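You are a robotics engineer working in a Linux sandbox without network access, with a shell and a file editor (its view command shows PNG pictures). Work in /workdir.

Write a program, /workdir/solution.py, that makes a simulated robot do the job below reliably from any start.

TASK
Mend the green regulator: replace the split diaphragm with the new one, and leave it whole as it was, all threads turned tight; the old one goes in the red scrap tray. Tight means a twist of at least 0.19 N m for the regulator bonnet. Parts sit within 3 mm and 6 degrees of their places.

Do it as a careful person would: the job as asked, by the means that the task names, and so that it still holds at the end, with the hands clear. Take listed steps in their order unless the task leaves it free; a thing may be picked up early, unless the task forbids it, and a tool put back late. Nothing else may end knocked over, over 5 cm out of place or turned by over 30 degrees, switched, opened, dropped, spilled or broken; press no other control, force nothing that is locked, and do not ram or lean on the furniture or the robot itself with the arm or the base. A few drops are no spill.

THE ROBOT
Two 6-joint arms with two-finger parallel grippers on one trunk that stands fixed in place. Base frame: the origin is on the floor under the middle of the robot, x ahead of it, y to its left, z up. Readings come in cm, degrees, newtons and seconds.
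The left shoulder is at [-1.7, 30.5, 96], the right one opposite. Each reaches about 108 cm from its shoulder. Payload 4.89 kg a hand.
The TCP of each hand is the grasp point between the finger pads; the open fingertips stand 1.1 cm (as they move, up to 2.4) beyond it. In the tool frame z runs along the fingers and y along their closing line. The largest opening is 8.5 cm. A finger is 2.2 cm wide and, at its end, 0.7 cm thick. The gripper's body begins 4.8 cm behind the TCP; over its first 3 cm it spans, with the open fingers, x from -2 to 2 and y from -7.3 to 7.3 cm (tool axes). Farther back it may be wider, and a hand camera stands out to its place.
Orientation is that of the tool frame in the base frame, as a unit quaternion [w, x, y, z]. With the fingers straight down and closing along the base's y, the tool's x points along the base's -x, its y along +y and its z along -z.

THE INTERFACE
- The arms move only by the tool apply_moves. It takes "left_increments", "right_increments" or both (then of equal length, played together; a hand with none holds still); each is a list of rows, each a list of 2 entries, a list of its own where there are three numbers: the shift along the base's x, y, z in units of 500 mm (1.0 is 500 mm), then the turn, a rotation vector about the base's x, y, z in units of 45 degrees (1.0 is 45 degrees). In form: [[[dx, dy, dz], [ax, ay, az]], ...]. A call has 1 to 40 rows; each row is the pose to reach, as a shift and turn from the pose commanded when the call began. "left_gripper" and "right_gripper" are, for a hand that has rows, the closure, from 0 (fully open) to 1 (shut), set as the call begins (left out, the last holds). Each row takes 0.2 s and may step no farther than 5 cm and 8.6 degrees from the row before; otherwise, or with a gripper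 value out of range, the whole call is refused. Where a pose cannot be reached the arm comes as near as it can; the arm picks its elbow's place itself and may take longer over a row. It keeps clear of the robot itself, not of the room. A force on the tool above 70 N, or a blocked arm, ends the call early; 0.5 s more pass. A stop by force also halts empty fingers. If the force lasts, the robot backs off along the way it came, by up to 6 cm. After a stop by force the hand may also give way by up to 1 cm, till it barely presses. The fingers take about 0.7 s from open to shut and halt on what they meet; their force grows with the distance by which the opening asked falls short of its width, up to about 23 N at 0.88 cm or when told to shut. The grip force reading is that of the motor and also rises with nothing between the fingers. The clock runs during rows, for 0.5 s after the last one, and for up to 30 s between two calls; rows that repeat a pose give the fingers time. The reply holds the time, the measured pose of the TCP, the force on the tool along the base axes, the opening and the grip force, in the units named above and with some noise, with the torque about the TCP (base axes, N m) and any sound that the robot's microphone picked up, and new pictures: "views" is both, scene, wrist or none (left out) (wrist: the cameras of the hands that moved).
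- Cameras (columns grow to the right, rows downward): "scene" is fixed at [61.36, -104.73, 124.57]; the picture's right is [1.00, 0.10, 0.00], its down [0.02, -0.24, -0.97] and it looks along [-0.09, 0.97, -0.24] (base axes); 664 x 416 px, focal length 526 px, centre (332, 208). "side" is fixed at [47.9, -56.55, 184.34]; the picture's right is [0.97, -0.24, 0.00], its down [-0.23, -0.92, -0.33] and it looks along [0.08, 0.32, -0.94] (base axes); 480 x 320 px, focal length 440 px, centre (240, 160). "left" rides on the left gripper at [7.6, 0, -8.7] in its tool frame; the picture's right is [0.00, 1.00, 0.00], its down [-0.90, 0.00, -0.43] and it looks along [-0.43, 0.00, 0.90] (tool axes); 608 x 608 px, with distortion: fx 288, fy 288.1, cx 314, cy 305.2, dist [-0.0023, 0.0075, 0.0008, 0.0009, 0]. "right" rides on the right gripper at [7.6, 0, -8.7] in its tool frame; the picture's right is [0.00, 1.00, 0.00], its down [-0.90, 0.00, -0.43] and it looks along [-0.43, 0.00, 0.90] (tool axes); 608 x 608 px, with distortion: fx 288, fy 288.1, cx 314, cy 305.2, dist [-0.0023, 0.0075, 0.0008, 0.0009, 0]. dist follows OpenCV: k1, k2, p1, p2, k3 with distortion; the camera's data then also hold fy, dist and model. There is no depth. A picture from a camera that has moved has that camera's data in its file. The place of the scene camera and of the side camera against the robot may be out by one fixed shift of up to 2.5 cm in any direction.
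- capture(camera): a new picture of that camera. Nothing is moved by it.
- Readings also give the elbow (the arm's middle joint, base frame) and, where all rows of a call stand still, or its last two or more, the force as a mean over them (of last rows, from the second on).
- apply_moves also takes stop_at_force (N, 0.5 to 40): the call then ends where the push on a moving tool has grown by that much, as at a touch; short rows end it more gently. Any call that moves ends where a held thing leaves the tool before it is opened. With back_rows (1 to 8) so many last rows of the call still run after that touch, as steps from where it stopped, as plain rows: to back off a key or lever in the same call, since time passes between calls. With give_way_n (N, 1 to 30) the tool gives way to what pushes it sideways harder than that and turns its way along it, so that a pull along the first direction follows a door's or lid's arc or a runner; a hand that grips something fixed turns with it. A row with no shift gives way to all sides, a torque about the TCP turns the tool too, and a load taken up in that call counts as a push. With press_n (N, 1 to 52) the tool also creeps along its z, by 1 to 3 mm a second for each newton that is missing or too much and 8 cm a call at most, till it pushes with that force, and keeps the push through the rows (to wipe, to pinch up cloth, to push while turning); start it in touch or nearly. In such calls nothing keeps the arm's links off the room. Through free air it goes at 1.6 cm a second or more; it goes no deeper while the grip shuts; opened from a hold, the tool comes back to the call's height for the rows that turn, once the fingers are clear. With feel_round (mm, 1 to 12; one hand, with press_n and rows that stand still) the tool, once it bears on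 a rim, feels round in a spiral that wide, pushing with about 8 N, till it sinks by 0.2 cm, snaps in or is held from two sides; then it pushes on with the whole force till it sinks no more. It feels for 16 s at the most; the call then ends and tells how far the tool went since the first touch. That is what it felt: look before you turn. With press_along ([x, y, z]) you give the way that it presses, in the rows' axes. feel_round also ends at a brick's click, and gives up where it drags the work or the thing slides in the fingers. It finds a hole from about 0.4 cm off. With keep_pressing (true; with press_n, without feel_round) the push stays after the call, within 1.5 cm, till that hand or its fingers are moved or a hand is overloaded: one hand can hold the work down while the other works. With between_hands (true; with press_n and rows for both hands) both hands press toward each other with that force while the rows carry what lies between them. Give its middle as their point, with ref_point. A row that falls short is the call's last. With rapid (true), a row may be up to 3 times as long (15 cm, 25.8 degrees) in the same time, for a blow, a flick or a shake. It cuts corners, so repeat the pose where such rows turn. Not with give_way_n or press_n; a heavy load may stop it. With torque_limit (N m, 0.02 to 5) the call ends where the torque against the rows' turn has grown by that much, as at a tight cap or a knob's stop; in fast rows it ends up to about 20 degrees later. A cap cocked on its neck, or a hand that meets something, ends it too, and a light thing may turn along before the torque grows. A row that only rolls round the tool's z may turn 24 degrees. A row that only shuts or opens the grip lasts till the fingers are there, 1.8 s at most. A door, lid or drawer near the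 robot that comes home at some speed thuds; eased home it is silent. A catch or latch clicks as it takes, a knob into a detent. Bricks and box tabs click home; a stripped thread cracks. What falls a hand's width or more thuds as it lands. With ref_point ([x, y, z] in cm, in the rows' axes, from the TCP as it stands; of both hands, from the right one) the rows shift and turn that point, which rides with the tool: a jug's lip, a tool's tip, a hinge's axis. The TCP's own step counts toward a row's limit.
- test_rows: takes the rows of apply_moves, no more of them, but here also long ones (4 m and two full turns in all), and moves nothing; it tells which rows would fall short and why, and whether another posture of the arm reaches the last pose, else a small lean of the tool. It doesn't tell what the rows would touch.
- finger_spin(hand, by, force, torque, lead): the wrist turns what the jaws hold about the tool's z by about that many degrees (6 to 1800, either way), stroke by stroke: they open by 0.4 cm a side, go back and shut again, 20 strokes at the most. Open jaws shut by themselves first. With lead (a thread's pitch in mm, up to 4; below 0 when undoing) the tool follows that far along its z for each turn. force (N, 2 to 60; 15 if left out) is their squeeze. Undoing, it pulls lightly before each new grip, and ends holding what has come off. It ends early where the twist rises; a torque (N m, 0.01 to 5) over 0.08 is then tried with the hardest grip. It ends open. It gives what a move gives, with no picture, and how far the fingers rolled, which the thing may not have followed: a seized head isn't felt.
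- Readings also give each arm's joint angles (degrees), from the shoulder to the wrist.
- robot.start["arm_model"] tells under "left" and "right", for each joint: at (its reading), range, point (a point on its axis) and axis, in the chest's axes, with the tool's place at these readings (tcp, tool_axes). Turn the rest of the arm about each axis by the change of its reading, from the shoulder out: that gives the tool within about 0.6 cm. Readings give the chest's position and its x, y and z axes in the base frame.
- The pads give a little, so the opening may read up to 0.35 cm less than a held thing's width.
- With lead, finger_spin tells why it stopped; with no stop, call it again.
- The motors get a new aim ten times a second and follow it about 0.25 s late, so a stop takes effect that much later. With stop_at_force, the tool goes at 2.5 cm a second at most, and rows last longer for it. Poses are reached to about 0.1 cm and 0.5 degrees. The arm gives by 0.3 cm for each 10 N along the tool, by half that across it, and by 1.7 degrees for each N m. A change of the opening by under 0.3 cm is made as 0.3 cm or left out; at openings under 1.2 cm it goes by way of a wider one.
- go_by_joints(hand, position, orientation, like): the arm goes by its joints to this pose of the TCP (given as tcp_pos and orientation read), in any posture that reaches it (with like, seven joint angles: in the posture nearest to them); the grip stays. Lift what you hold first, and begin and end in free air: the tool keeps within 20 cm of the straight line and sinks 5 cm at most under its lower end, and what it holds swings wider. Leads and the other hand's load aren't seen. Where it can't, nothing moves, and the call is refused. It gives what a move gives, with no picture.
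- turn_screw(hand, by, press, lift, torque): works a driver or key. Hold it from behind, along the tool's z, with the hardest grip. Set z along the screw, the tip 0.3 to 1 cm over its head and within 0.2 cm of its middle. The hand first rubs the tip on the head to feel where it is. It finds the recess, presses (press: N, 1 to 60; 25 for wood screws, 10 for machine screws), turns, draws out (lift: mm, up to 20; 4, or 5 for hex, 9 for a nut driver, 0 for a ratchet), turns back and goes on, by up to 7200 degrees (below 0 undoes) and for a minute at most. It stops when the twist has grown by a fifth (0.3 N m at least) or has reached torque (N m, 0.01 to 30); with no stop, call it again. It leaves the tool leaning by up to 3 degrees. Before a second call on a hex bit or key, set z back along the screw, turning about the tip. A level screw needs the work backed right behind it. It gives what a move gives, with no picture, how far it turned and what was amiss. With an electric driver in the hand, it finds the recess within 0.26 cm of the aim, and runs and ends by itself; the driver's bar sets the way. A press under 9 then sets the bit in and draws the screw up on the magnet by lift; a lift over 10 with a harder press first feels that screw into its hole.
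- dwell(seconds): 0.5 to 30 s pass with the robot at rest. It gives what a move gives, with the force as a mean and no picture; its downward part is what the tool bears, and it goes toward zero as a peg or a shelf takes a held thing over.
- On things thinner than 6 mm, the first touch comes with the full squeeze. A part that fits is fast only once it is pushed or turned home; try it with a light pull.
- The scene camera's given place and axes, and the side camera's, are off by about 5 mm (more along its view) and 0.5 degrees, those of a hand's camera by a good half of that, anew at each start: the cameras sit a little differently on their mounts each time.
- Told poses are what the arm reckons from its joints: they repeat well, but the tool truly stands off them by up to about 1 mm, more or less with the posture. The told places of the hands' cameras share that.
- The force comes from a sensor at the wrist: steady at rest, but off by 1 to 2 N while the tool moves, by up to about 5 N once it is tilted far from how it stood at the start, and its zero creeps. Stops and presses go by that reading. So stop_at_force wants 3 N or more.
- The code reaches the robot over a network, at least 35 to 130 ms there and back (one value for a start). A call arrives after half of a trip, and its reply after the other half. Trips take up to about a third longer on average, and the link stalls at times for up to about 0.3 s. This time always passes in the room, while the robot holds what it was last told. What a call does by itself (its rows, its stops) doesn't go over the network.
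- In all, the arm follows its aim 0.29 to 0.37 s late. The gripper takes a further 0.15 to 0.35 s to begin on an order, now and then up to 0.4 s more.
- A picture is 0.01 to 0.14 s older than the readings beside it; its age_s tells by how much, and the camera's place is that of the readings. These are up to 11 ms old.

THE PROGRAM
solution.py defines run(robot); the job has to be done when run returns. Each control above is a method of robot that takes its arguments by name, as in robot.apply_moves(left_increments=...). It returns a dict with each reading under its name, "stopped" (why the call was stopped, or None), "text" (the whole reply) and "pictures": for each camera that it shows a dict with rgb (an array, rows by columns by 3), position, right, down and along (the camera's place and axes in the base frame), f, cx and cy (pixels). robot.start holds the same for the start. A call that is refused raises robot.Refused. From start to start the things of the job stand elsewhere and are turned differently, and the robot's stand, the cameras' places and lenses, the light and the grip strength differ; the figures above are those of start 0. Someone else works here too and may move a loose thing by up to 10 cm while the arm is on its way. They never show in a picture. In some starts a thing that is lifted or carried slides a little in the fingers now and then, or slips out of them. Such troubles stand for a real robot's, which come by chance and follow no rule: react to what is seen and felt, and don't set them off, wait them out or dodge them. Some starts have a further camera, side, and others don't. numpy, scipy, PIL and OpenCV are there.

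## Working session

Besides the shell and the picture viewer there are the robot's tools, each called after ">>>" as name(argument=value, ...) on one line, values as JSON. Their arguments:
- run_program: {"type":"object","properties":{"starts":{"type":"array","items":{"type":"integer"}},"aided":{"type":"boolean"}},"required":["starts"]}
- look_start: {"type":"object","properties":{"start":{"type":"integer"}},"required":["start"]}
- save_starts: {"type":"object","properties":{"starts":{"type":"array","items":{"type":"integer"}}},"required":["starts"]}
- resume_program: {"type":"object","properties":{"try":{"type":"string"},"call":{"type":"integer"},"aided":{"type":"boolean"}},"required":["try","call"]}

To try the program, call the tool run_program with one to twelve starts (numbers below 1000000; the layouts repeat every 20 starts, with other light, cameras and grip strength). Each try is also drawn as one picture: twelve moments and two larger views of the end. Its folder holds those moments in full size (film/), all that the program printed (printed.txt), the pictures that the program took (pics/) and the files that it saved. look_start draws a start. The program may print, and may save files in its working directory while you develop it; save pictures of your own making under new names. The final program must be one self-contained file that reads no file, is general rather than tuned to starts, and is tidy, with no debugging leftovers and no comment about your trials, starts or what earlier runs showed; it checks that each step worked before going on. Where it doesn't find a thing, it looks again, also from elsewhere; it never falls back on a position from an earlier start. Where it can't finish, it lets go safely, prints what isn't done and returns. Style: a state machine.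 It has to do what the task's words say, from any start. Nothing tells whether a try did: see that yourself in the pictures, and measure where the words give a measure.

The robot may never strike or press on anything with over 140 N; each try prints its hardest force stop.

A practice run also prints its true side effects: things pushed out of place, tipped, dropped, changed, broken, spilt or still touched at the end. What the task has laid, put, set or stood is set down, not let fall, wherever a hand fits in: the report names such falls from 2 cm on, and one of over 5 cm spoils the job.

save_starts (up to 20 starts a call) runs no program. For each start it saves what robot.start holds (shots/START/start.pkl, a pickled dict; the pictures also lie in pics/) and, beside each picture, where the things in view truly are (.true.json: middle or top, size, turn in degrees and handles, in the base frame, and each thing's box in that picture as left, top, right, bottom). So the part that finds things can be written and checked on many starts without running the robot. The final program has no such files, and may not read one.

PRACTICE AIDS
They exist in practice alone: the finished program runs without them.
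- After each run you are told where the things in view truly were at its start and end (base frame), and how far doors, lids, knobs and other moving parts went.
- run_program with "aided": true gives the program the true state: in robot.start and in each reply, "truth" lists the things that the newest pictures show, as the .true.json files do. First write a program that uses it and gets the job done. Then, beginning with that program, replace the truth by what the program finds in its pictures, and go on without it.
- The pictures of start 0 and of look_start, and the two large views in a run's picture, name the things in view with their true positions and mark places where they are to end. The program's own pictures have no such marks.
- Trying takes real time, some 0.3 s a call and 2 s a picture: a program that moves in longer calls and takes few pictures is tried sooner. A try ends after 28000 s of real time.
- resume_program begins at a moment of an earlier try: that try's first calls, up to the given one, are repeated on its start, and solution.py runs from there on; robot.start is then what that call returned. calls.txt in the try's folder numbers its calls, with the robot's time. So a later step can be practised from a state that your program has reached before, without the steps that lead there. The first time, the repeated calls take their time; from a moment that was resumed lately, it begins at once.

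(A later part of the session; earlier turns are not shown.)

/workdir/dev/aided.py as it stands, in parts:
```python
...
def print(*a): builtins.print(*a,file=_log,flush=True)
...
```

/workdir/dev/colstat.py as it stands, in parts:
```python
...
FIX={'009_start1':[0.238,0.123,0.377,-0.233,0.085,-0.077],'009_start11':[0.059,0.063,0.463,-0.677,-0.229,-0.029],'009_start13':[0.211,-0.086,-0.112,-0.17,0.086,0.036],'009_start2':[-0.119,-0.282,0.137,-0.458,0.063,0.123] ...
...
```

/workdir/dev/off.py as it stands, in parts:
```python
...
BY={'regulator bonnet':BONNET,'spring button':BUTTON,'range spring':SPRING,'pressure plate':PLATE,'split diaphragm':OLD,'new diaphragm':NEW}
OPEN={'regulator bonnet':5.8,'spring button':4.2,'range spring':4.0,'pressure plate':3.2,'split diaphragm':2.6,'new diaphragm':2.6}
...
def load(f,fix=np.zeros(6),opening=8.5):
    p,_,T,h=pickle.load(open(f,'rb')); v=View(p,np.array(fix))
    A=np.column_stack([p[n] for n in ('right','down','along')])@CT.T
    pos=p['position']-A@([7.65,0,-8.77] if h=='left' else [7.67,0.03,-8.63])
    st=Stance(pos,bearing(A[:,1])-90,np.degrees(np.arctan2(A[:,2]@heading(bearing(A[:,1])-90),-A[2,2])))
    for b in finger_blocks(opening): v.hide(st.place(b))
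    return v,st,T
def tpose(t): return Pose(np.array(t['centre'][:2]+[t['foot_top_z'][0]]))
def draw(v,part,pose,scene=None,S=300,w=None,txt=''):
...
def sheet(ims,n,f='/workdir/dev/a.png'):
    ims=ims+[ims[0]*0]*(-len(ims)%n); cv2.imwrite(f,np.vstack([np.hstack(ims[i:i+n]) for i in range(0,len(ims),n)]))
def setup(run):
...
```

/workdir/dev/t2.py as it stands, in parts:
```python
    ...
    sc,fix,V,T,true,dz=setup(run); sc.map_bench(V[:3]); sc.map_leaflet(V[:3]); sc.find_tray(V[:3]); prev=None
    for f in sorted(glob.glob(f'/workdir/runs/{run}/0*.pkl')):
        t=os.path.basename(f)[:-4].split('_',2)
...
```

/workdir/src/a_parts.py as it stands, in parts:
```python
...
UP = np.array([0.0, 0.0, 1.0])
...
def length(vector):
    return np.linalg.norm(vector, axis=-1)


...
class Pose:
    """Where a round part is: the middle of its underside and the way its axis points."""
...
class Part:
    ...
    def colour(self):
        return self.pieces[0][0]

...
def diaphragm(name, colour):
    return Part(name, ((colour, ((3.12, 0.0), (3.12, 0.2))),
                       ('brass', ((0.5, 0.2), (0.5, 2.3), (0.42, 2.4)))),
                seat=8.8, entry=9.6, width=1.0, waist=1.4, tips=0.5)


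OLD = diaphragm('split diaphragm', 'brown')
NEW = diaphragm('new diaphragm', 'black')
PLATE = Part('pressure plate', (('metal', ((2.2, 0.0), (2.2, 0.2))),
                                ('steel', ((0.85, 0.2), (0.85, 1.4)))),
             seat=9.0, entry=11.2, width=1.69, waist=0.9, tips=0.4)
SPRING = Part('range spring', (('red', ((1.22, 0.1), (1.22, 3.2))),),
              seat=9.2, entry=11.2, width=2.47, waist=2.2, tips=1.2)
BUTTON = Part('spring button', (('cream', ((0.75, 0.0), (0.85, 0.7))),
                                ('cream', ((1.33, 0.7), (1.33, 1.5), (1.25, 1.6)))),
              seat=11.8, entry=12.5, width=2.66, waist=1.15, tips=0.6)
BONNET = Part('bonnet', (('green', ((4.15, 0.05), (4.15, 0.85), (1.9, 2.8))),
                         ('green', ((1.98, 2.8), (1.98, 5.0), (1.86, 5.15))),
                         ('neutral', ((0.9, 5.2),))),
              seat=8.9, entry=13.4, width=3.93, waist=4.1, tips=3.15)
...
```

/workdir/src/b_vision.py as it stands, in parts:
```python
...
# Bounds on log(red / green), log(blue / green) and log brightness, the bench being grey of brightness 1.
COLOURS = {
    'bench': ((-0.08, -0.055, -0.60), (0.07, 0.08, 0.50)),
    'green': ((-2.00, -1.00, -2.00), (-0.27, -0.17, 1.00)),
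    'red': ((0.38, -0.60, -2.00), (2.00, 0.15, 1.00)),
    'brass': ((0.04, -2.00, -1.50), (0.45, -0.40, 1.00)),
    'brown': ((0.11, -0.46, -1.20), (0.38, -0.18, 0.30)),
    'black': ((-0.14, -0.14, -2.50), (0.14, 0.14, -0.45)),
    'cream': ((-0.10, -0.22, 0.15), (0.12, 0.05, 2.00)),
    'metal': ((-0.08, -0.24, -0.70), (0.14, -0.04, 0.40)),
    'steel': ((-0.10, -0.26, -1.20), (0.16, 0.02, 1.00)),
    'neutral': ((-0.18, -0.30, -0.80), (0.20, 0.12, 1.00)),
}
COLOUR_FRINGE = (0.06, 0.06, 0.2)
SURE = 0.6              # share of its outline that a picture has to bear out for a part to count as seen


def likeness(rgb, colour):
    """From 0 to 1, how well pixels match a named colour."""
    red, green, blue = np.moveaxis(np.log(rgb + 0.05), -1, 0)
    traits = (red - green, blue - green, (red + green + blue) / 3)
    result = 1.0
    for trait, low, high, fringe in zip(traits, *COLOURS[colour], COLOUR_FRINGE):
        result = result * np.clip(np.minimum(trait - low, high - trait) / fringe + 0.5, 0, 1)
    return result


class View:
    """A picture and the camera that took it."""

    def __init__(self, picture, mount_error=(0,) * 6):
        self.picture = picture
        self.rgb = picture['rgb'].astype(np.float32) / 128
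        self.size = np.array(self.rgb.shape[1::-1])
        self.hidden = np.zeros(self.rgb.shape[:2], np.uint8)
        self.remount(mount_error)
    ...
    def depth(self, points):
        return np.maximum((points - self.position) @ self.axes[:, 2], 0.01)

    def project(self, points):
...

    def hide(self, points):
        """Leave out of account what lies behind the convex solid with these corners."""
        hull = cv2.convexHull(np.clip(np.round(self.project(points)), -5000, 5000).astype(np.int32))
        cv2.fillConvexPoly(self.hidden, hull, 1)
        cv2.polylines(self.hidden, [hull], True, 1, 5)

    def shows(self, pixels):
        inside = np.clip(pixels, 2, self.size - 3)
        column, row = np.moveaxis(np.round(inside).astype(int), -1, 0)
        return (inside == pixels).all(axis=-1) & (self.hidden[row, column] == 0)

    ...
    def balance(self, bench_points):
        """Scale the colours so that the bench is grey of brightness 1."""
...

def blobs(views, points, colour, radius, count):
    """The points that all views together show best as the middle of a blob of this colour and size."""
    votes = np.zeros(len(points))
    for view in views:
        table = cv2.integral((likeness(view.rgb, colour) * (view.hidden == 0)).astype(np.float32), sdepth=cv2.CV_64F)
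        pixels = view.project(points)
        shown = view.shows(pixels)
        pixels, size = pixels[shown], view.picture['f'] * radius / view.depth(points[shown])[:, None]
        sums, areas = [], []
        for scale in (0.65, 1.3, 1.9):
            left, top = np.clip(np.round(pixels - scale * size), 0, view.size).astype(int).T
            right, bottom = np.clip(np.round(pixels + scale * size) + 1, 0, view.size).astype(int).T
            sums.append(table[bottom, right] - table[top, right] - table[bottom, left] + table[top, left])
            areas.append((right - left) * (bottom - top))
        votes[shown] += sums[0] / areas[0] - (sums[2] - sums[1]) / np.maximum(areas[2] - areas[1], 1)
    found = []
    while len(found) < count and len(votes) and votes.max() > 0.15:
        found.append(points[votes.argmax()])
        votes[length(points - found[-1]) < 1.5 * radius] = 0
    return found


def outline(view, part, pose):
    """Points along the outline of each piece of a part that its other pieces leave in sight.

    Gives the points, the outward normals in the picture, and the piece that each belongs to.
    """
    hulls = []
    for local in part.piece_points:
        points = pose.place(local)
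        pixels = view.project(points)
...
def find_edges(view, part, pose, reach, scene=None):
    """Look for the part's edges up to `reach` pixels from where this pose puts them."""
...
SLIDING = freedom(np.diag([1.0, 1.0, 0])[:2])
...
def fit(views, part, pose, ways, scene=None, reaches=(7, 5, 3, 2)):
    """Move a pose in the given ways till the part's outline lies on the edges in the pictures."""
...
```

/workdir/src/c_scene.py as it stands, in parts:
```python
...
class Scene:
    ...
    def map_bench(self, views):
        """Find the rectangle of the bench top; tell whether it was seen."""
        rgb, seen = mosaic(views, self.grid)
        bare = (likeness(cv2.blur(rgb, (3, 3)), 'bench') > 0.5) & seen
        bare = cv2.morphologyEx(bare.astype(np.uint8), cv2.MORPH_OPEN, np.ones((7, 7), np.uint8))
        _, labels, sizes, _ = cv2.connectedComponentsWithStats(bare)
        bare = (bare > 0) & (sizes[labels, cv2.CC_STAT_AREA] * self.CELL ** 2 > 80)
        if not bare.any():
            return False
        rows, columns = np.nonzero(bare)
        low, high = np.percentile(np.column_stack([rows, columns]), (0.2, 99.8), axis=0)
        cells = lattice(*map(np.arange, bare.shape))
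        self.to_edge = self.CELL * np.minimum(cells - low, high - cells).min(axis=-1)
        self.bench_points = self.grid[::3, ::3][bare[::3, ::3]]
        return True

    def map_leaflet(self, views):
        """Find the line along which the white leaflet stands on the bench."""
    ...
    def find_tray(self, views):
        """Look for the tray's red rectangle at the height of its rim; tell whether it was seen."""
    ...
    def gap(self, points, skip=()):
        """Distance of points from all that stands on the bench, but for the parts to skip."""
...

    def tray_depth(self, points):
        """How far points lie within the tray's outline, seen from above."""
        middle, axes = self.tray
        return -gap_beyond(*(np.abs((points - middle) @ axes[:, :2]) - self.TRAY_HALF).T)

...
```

View /workdir/dev/a.png

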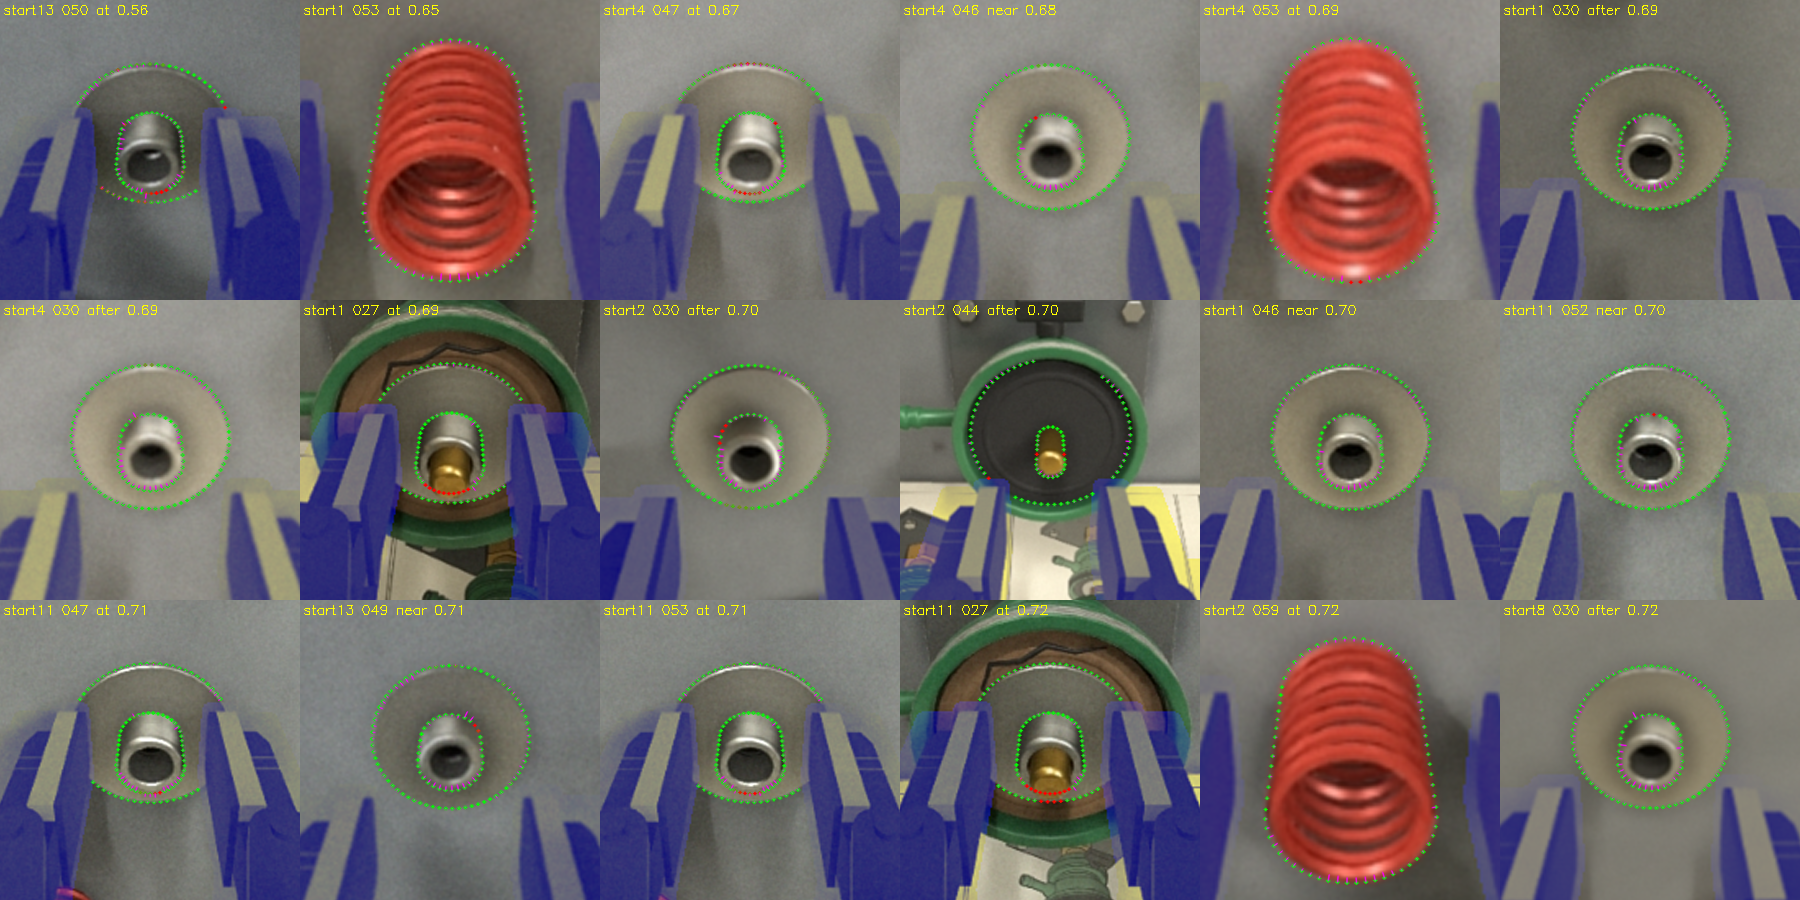

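```bash
cd /workdir/dev && cat > t3.py <<'E'
from off import *
import collections
D=collections.defaultdict(list)
for run in list(FIX)[:6]:
    sc,fix,V,T,true,dz=setup(run); sc.map_bench(V[:3])
    for f in sorted(glob.glob(f'/workdir/runs/{run}/0*.pkl')):
        t=os.path.basename(f)[:-4].split('_',2)
        if t[1] not in ('near','at'): continue
        part=BY[t[2]]; v,st,T=load(f,fix,OPEN[t[2]]); v.balance(sc.bench_points); v.picture={k:x for k,x in v.picture.items() if k!='rgb'}
        tp=tpose(T[t[2]])
        if T[t[2]]['tilt']>3 or length(tp.foot[:2]-st.position[:2])>.5 or (part is OLD): continue
        D[part].append((v,fit([v],part,tp,SLIDING).pose))
M={SPRING:(lambda r,e,h0,d,H:(('red',((r-e,h0),(r,h0+d),(r,H-d),(r-e,H))),),[1.21,.1,.0,.12,3.28]),
PLATE:(lambda R,t,r,c,H:(('metal',((R,0),(R,t))),('steel',((r,t),(r,H-c),(r-c,H)))),[2.2,.18,.83,.12,1.4]),
NEW:(lambda R,t,r,c,H:(('black',((R,0),(R,t))),('brass',((r,t),(r,H-c),(r-c,H)))),[3.13,.2,.5,.08,2.4]),
BUTTON:(lambda R,h,c,H:(('cream',((.75,0),(.85,h))),('cream',((R,h),(R,H-c),(R-c,H)))),[1.33,.7,.08,1.6]),
BONNET:(lambda R,h0,h1,r,c,H,rd,hd:(('green',((R,h0),(R,h1),(1.9,2.8))),('green',((r,2.8),(r,H-c),(r-c,H))),('neutral',((rd,hd),))),[4.15,.05,.85,1.98,.12,5.15,.9,5.2])}
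for part,(mk,x0) in M.items():
    x0=np.array(x0); x=x0.copy()
    def cost(x):
        p=replace(part,pieces=mk(*x)); return -np.mean([fit([v],p,q,SLIDING,reaches=(2,)).score for v,q in D[part]])+0.5*((x-x0)**2).sum()
    c=c0=cost(x)
    for st in (.04,.04,.02,.02,.01):
        for i in range(len(x)):
            for sg in (1,-1):
                y=x.copy(); y[i]+=sg*st; cy=cost(y)
                if cy<c: x,c=y,cy; break
    print(part.name,len(D[part]),x,round(c0,3),round(c,3))
E
time python3 t3.py
```

```text
range spring 24 [ 1.2   0.09 -0.01  0.11  3.25] -0.92 -0.941
pressure plate 28 [2.16 0.23 0.85 0.17 1.37] -0.759 -0.813
new diaphragm 12 [3.13 0.24 0.48 0.1  2.4 ] -0.844 -0.907
spring button 23 [1.33 0.72 0.11 1.6 ] -0.919 -0.942
bonnet 16 [4.14 0.02 0.87 1.98 0.12 5.15 0.91 5.2 ] -0.893 -0.897
real	0m18.625s
user	0m18.210s
sys	0m0.612s
```

```bash
cd /workdir && python3 - <<'E'
s=open('src/a_parts.py').read()
s=s.replace("((3.12, 0.0), (3.12, 0.2))","((3.13, 0.0), (3.13, 0.23))").replace("((0.5, 0.2), (0.5, 2.3), (0.42, 2.4))","((0.49, 0.23), (0.49, 2.3), (0.39, 2.4))")
s=s.replace("((2.2, 0.0), (2.2, 0.2))","((2.16, 0.0), (2.16, 0.22))").replace("((0.85, 0.2), (0.85, 1.4))","((0.85, 0.22), (0.85, 1.2), (0.68, 1.38))")
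s=s.replace("((1.22, 0.1), (1.22, 3.2))","((1.11, 0.0), (1.2, 0.11), (1.2, 3.14), (1.11, 3.25))")
s=s.replace("((0.75, 0.0), (0.85, 0.7))","((0.75, 0.0), (0.85, 0.72))").replace("((1.33, 0.7), (1.33, 1.5), (1.25, 1.6))","((1.33, 0.72), (1.33, 1.49), (1.22, 1.6))")
s=s.replace("((4.15, 0.05), (4.15, 0.85)","((4.15, 0.0), (4.15, 0.86)")
open('src/a_parts.py','w').write(s)
s=open('src/c_scene.py').read()
old=s[s.index("        rows, columns = np.nonzero(bare)"):s.index("        cells = lattice")]
new='''        spans = [np.flatnonzero(counts > 0.3 * counts.max()) for counts in (bare.sum(axis=1), bare.sum(axis=0))]
        low, high = np.array([(span[0], span[-1]) for span in spans]).T
'''
s=s.replace(old,new)
open('src/c_scene.py','w').write(s)
E
cd dev && cat > t4.py <<'E'
from off import *
import collections
R=collections.defaultdict(list); ims=[]
for run in FIX:
    sc,fix,V,T,true,dz=setup(run); sc.map_bench(V[:3]); sc.map_leaflet(V[:3]); sc.find_tray(V[:3]); prev=None
    q=(sc.grid[sc.to_edge>=0]-sc.origin)@sc.axes; print('     bench',q.min(0)[:2],q.max(0)[:2])
    for f in sorted(glob.glob(f'/workdir/runs/{run}/0*.pkl')):
        t=os.path.basename(f)[:-4].split('_',2)
        if t[1] not in ('far','after','survey','stack'): continue
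        v,st,T=load(f,fix,OPEN[t[2]] if len(t)>2 else 8.5); v.balance(sc.bench_points)
        sc.poses={BY[n]:tpose(x) for n,x in T.items() if n in BY}
        for part in (NEW,PLATE,SPRING,BUTTON,BONNET,OLD):
            tp=sc.poses[part]; pts=sc.grid[sc.to_edge>0]; h=part.pieces[0][1][-1][1] if part in (NEW,OLD,PLATE) else part.height*.6
            pts=pts[sc.gap(pts+h*UP,skip=[part])>.5]+h*UP
            e=find_edges(v,part,tp,3,sc); there=tp.foot[2]<90.2
            best=[0,0]
            for k,c in enumerate(blobs([v],pts,part.colour,part.radius,4)):
                s=fit([v],part,Pose(c-h*UP),SLIDING,sc,reaches=(9,7,5,3,2)); hit=there and length(s.pose.foot-tp.foot)<.5
                if not hit and there and length(s.pose.foot-tp.foot)<part.radius: continue
                if s.score>best[int(hit)]:
                    best[int(hit)]=s.score
                    if not hit and s.score>.45: ims.append((s.score,draw(v,part,s.pose,sc,txt='%s %s %s %.2f %.2f'%(run[9:],t[0],part.name[:10],s.score,s.in_sight))))
            R[part.name,'false'].append(best[0])
            if there and e.in_sight>.7:
                R[part.name,'true'].append(best[1])
                if best[1]<.65: ims.append((1,draw(v,part,tp,sc,txt='MISS %s %s %s %.2f'%(run[9:],t[0],part.name[:10],best[1]))))
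for k in sorted(R): print(k,len(R[k]),np.percentile(R[k],[0,2,10,50,90,98,100]))
ims.sort(key=lambda b:-b[0]); print(len(ims)); sheet([b[1] for b in ims[:24]],6)
E
time python3 t4.py
```

```text
     bench [-37.2 -15.2] [37.6 17.6]Traceback (most recent call last):
  File "/workdir/dev/t4.py", line 13, in <module>
    tp=sc.poses[part]; pts=sc.grid[sc.to_edge>0]; h=part.pieces[0][1][-1][1] if part in (NEW,OLD,PLATE) else part.height*.6
       ~~~~~~~~^^^^^^
KeyError: Part(name='pressure plate', pieces=(('metal', ((2.16, 0.0), (2.16, 0.22))), ('steel', ((0.85, 0.22), (0.85, 1.2), (0.68, 1.38)))), seat=9.0, entry=11.2, width=1.69, waist=0.9, tips=0.4)

real	0m0.809s
user	0m0.905s
sys	0m0.099s
```

```bash
cd /workdir/dev && sed -i 's/        sc.poses={BY\[n\]:tpose(x) for n,x in T.items() if n in BY}/        sc.poses.update({BY[n]:tpose(x) for n,x in T.items() if n in BY})/' t4.py && time python3 t4.py
```

```text
     bench [-37.2 -15.2] [37.6 17.6]
     bench [-37.2 -15.2] [37.2 25.6]
     bench [-37.2 -15.2] [37.2 24.4]
     bench [-37.2 -15.2] [37.2 22.4]
     bench [-37.2 -15.2] [37.2 30.8]
     bench [-37.2 -15.2] [37.2  8. ]
     bench [-37.2 -15.2] [37.2 16.8]
('bonnet', 'false') 164 [0.   0.   0.   0.1  0.32 0.58 0.83]
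('bonnet', 'true') 56 [0.   0.   0.   0.   0.92 0.95 0.97]
('new diaphragm', 'false') 164 [0.   0.   0.   0.08 0.25 0.48 0.56]
('new diaphragm', 'true') 75 [0.   0.   0.9  0.95 0.97 0.98 0.98]
('pressure plate', 'false') 164 [0.   0.   0.11 0.2  0.33 0.47 0.57]
('pressure plate', 'true') 49 [0.   0.   0.68 0.8  0.88 0.9  0.92]
('range spring', 'false') 164 [0.   0.   0.   0.36 0.48 0.55 0.64]
('range spring', 'true') 68 [0.   0.   0.72 0.9  0.97 0.98 0.99]
('split diaphragm', 'false') 164 [0.   0.   0.   0.   0.85 0.93 0.97]
('spring button', 'false') 164 [0.   0.   0.   0.19 0.39 0.59 0.67]
('spring button', 'true') 94 [0.   0.   0.   0.98 0.99 0.99 1.  ]
184
real	0m48.597s
user	0m48.291s
sys	0m0.432s
```

View /workdir/dev/a.png

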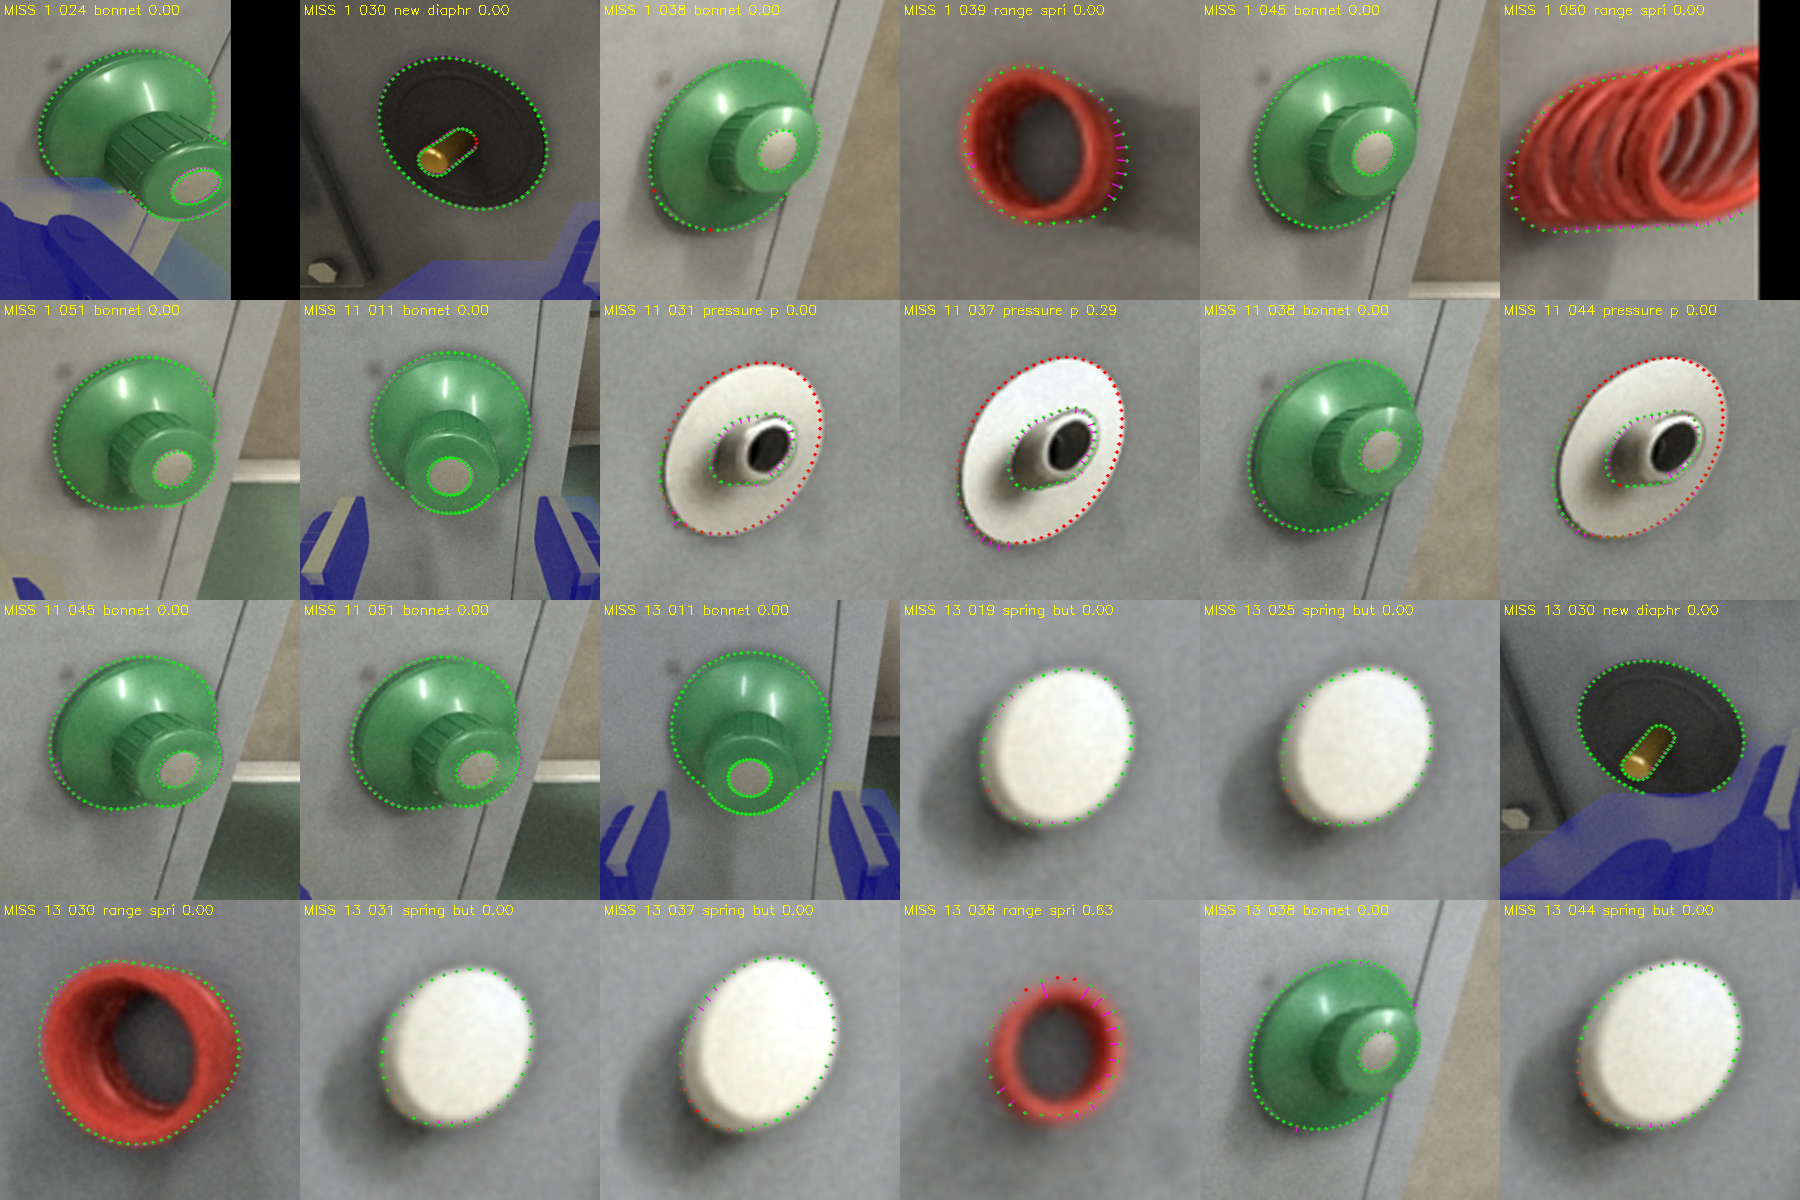

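```bash
cd /workdir/dev && cat > t5.py <<'E'
from off import *
run='009_start13'
sc,fix,V,T,true,dz=setup(run); sc.map_bench(V[:3]); sc.map_leaflet(V[:3]); sc.find_tray(V[:3])
for pat,part in (('019',BUTTON),('011',BONNET),('030',NEW)):
    v,st,T=load(glob.glob(f'/workdir/runs/{run}/{pat}*.pkl')[0],fix,4); v.balance(sc.bench_points)
    sc.poses.update({BY[n]:tpose(x) for n,x in T.items() if n in BY}); tp=sc.poses[part]
    h=part.height*.6 if part is not NEW else .2; pts=sc.grid[sc.to_edge>0]; pts=pts[sc.gap(pts+h*UP,skip=[part])>.5]+h*UP
    print(part.name,(tp.foot-sc.origin)@sc.axes,length(pts-tp.foot).min())
    for c in blobs([v],pts,part.colour,part.radius,4):
        s=fit([v],part,Pose(c-h*UP),SLIDING,sc,reaches=(9,7,5,3,2)); print(c-tp.foot,s.pose.foot-tp.foot,s.score)
E
python3 t5.py
```

```text
spring button [-8.95 -8.94  0.  ] 0.9812901194303696
[39.24 -6.23  0.96] [39.24 -6.23  0.  ] 0.0
[ 7.27 29.69  0.96] [ 7.27 29.69  0.  ] 0.0
[ 6.99 27.71  0.96] [ 6.99 27.71  0.  ] 0.0
[ 7.27 31.96  0.96] [ 7.27 31.96  0.  ] 0.0
bonnet [-30.94  -7.03   0.  ] 3.1276857424239695
[-1.15 -1.35  3.12] [-0.65 -0.68  0.  ] 0.10022313263717318
new diaphragm [-10.43   0.04   0.  ] 0.2066896942423113
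[-0.29 -0.33  0.2 ] [-0.01 -0.06  0.  ] 0.958876725283407
[11.03 -3.73  0.2 ] [11.44 -2.44  0.  ] 0.08413983887277154
[-22.63   1.65   0.2 ] [-22.63   1.65   0.  ] 0.0
```

```bash
cd /workdir && python3 - <<'E'
s=open('src/b_vision.py').read()
old=s[s.index("COLOURS = {"):s.index("class View")]
new='''COLOURS = {
    'bench': [((-0.08, -0.055, -0.60), (0.07, 0.08, 0.50))],
    'green': [((-2.00, -1.00, -2.00), (-0.27, -0.17, 1.00))],
    'red': [((0.38, -0.60, -2.00), (2.00, 0.15, 1.00))],
    'brass': [((0.04, -2.00, -1.50), (0.45, -0.40, 1.00))],
    'brown': [((0.11, -0.46, -1.20), (0.38, -0.18, 0.30))],
    'black': [((-0.14, -0.14, -2.50), (0.14, 0.14, -0.50))],
    'cream': [((-0.10, -0.22, 0.18), (0.12, 0.10, 2.00))],
    'metal': [((-0.08, -0.24, -0.80), (0.14, -0.04, 2.00)), ((-0.12, -0.24, 0.30), (0.14, 0.12, 2.00))],
    'neutral': [((-0.16, -0.30, -1.00), (0.20, 0.12, 2.00))],
}
COLOUR_FRINGE = (0.06, 0.06, 0.2)
SURE = 0.6              # share of its outline that a picture has to bear out for a part to count as seen


def likeness(rgb, colour):
    """From 0 to 1, how well pixels match a named colour."""
    red, green, blue = np.moveaxis(np.log(rgb + 0.05), -1, 0)
    traits = (red - green, blue - green, (red + green + blue) / 3)
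    return np.max([np.prod([np.clip(np.minimum(trait - low, high - trait) / fringe + 0.5, 0, 1)
                            for trait, low, high, fringe in zip(traits, *bounds, COLOUR_FRINGE)], axis=0)
                   for bounds in COLOURS[colour]], axis=0)


'''
s=s.replace(old,new)
old=s[s.index("    def hide(self"):s.index("    def shows")]
new='''    def mask(self, corners):
        """The pixels that the convex solid with these corners covers."""
        hull = cv2.convexHull(np.clip(np.round(self.project(corners)), -5000, 5000).astype(np.int32))
        return cv2.polylines(cv2.fillConvexPoly(np.zeros_like(self.hidden), hull, 1), [hull], True, 1, 5)

    def hide(self, corners):
        self.hidden |= self.mask(corners)

'''
s=s.replace(old,new)
old=s[s.index("def blobs"):s.index("def outline")]
new='''def blobs(views, points, colour, radius, count, ignore=None):
    """The points that all views together show best as the middle of a blob of this colour and size.

    What shows on the flat thing with the corners `ignore` doesn't count.
    """
    votes = np.zeros(len(points))
    for view in views:
        pixels = view.project(points)
        shown = view.shows(pixels)
        if not shown.any():
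            continue
        pixels, size = pixels[shown], view.picture['f'] * radius / view.depth(points[shown])[:, None]
        match = likeness(cv2.blur(view.rgb, (3, 3)), colour) * (view.hidden == 0)
        if ignore is not None:
            match *= view.mask(ignore) == 0
        filler = cv2.getStructuringElement(cv2.MORPH_ELLIPSE, (int(min(np.median(size), 20)) * 2 + 1,) * 2)
        match = cv2.morphologyEx(match.astype(np.float32), cv2.MORPH_CLOSE, filler) if colour == 'red' else match
        table = cv2.integral(match.astype(np.float32), sdepth=cv2.CV_64F)
        sums, areas = [], []
        for scale in (0.85, 1.15, 1.7):
            left, top = np.clip(np.round(pixels - scale * size), 0, view.size).astype(int).T
            right, bottom = np.clip(np.round(pixels + scale * size) + 1, 0, view.size).astype(int).T
            sums.append(table[bottom, right] - table[top, right] - table[bottom, left] + table[top, left])
            areas.append((right - left) * (bottom - top))
        votes[shown] += sums[0] / areas[0] - 1.5 * (sums[2] - sums[1]) / np.maximum(areas[2] - areas[1], 1)
    found = []
    while len(found) < count and len(votes) and votes.max() > 0.1:
        found.append(points[votes.argmax()])
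        votes[length(points - found[-1]) < 1.5 * radius] = 0
    return found


'''
s=s.replace(old,new)
s=s.replace("""        filler = cv2.getStructuringElement(cv2.MORPH_ELLIPSE, (int(min(np.median(size), 20)) * 2 + 1,) * 2)
        match = cv2.morphologyEx(match.astype(np.float32), cv2.MORPH_CLOSE, filler) if colour == 'red' else match
""","")
open('src/b_vision.py','w').write(s)
s=open('src/a_parts.py').read()
s=s.replace("('steel',","('neutral',")
open('src/a_parts.py','w').write(s)
s=open('src/c_scene.py').read()
s=s.replace("""    def tray_depth(self""","""    def leaflet_face(self):
        \"\"\"Corners of the leaflet's printed face, whose pictures are easily taken for the parts.\"\"\"
        if not self.leaflet:
            return None
        middle, axes, half_width = self.leaflet
        top = (self.LEAFLET_TOP * np.tan(np.radians(self.LEAFLET_LEAN)), self.LEAFLET_TOP)
        return middle + np.array([(x, *edge) for x in (-half_width, half_width) for edge in ((0, 0), top)]) @ axes.T

    def tray_depth(self""")
open('src/c_scene.py','w').write(s)
s=open('dev/t4.py').read()
s=s.replace("part.radius,4)","part.radius,4,sc.leaflet_face())").replace("part.height*.6","(1.6 if part is BONNET else part.height*.6)").replace("reaches=(9,7,5,3,2)","reaches=(14,10,7,5,3,2)").replace("(NEW,PLATE,SPRING,BUTTON,BONNET,OLD)","(NEW,PLATE,SPRING,BUTTON,BONNET)").replace("ims.append((1,","ims.append((.6,")
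s=s.replace("    q=(sc.grid","    #q=(sc.grid")
open('dev/t4.py','w').write(s)
E
cd dev && time python3 t4.py
```

```text
('bonnet', 'false') 164 [0.   0.   0.   0.07 0.23 0.57 0.63]
('bonnet', 'true') 56 [0.   0.81 0.89 0.93 0.95 0.97 0.97]
('new diaphragm', 'false') 164 [0.   0.   0.   0.07 0.27 0.57 0.66]
('new diaphragm', 'true') 75 [0.   0.4  0.9  0.95 0.97 0.98 0.98]
('pressure plate', 'false') 164 [0.   0.   0.12 0.23 0.36 0.47 0.57]
('pressure plate', 'true') 49 [0.   0.   0.73 0.82 0.9  0.92 0.93]
('range spring', 'false') 164 [0.   0.   0.   0.28 0.46 0.58 0.69]
('range spring', 'true') 68 [0.   0.   0.73 0.91 0.97 0.98 0.99]
('spring button', 'false') 164 [0.   0.   0.   0.17 0.33 0.55 0.71]
('spring button', 'true') 94 [0.   0.   0.   0.97 0.99 1.   1.  ]
80
real	0m53.278s
user	0m52.645s
sys	0m0.740s
```

View /workdir/dev/a.png

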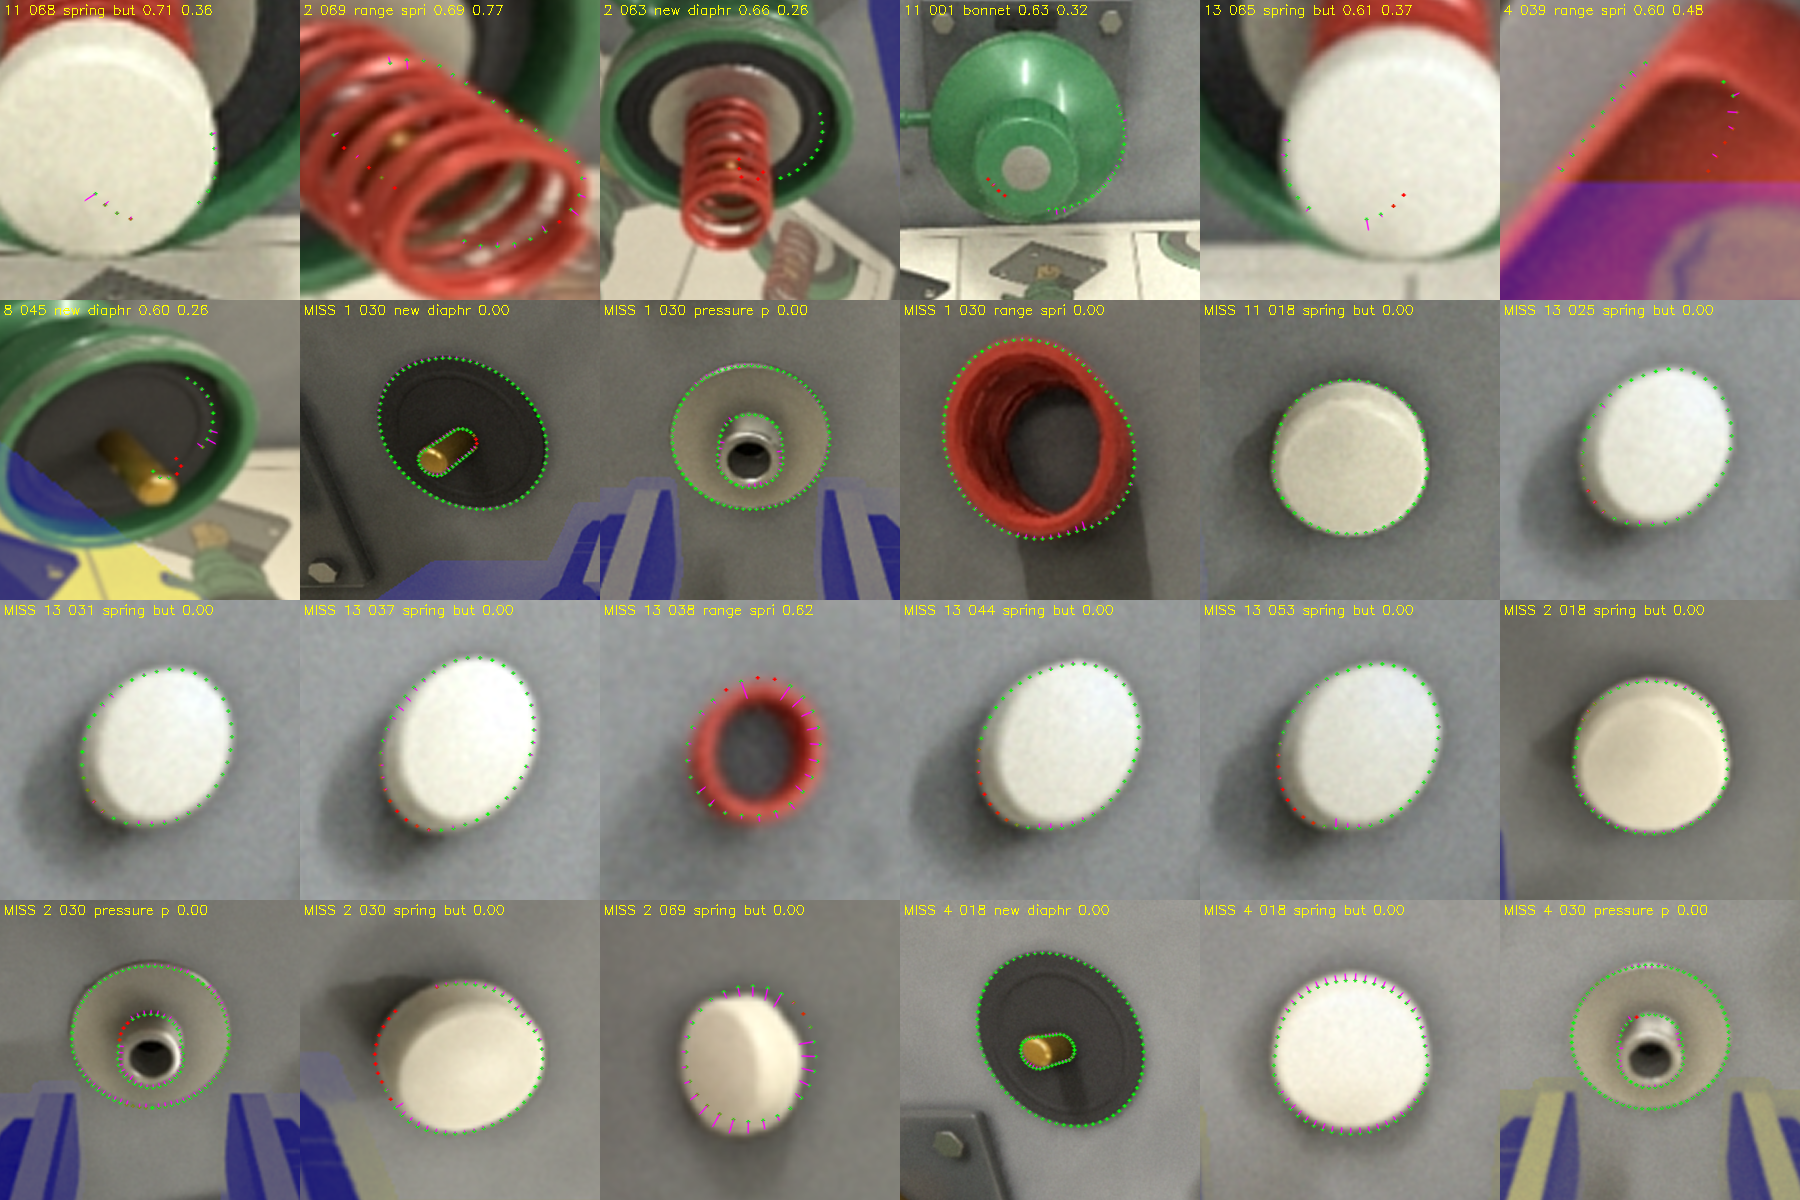

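```bash
cd /workdir/dev && cat > t5.py <<'E'
from off import *
ims=[]
for run,pat,part in (('009_start11','018',BUTTON),('009_start13','025',BUTTON),('009_start4','030',PLATE),('009_start4','018',NEW)):
    sc,fix,V,T,true,dz=setup(run); sc.map_bench(V[:3]); sc.map_leaflet(V[:3]); sc.find_tray(V[:3])
    v,st,T=load(glob.glob(f'/workdir/runs/{run}/{pat}*.pkl')[0],fix,4); v.balance(sc.bench_points)
    sc.poses.update({BY[n]:tpose(x) for n,x in T.items() if n in BY}); tp=sc.poses[part]
    h=part.height*.6 if part is BUTTON else .2; pts=sc.grid[sc.to_edge>0]; pts=pts[sc.gap(pts+h*UP,skip=[part])>.5]+h*UP
    im=np.uint8(np.clip(v.rgb*128,0,255))[:,:,::-1].copy(); im[...,1]=255*likeness(v.rgb,part.colour); im[v.mask(sc.leaflet_face())>0,0]=0
    for c in blobs([v],pts,part.colour,part.radius,4,sc.leaflet_face()):
        s=fit([v],part,Pose(c-h*UP),SLIDING,sc,reaches=(14,10,7,5,3,2)); print(c-tp.foot,s.pose.foot-tp.foot,s.score); cv2.circle(im,tuple(np.int32(v.project(c))),8,(0,0,255),2)
    ims.append(cv2.resize(im,None,fx=.7,fy=.7))
sheet(ims,4)
E
python3 t5.py
```

```text
[12.93  8.76  0.96] [13.41  8.78  0.  ] 0.10998076964041756
[ 8.97 10.46  0.96] [ 9.19 10.36  0.  ] 0.1142257609302051
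[9.54 5.93 0.96] [9.57 6.26 0.  ] 0.0
[3.88 1.41 0.96] [3.7  1.26 0.  ] 0.24239185813539812
[-12.51   6.41   0.2 ] [-12.17   7.13   0.  ] 0.12073642891852962
[-6.01  6.12  0.2 ] [-6.64  5.92  0.  ] 0.10473633633908458
[10.96 14.61  0.2 ] [11.01 14.83  0.  ] 0.09105904466782871
[ 7.   11.78  0.2 ] [ 6.87 10.66  0.  ] 0.0
```

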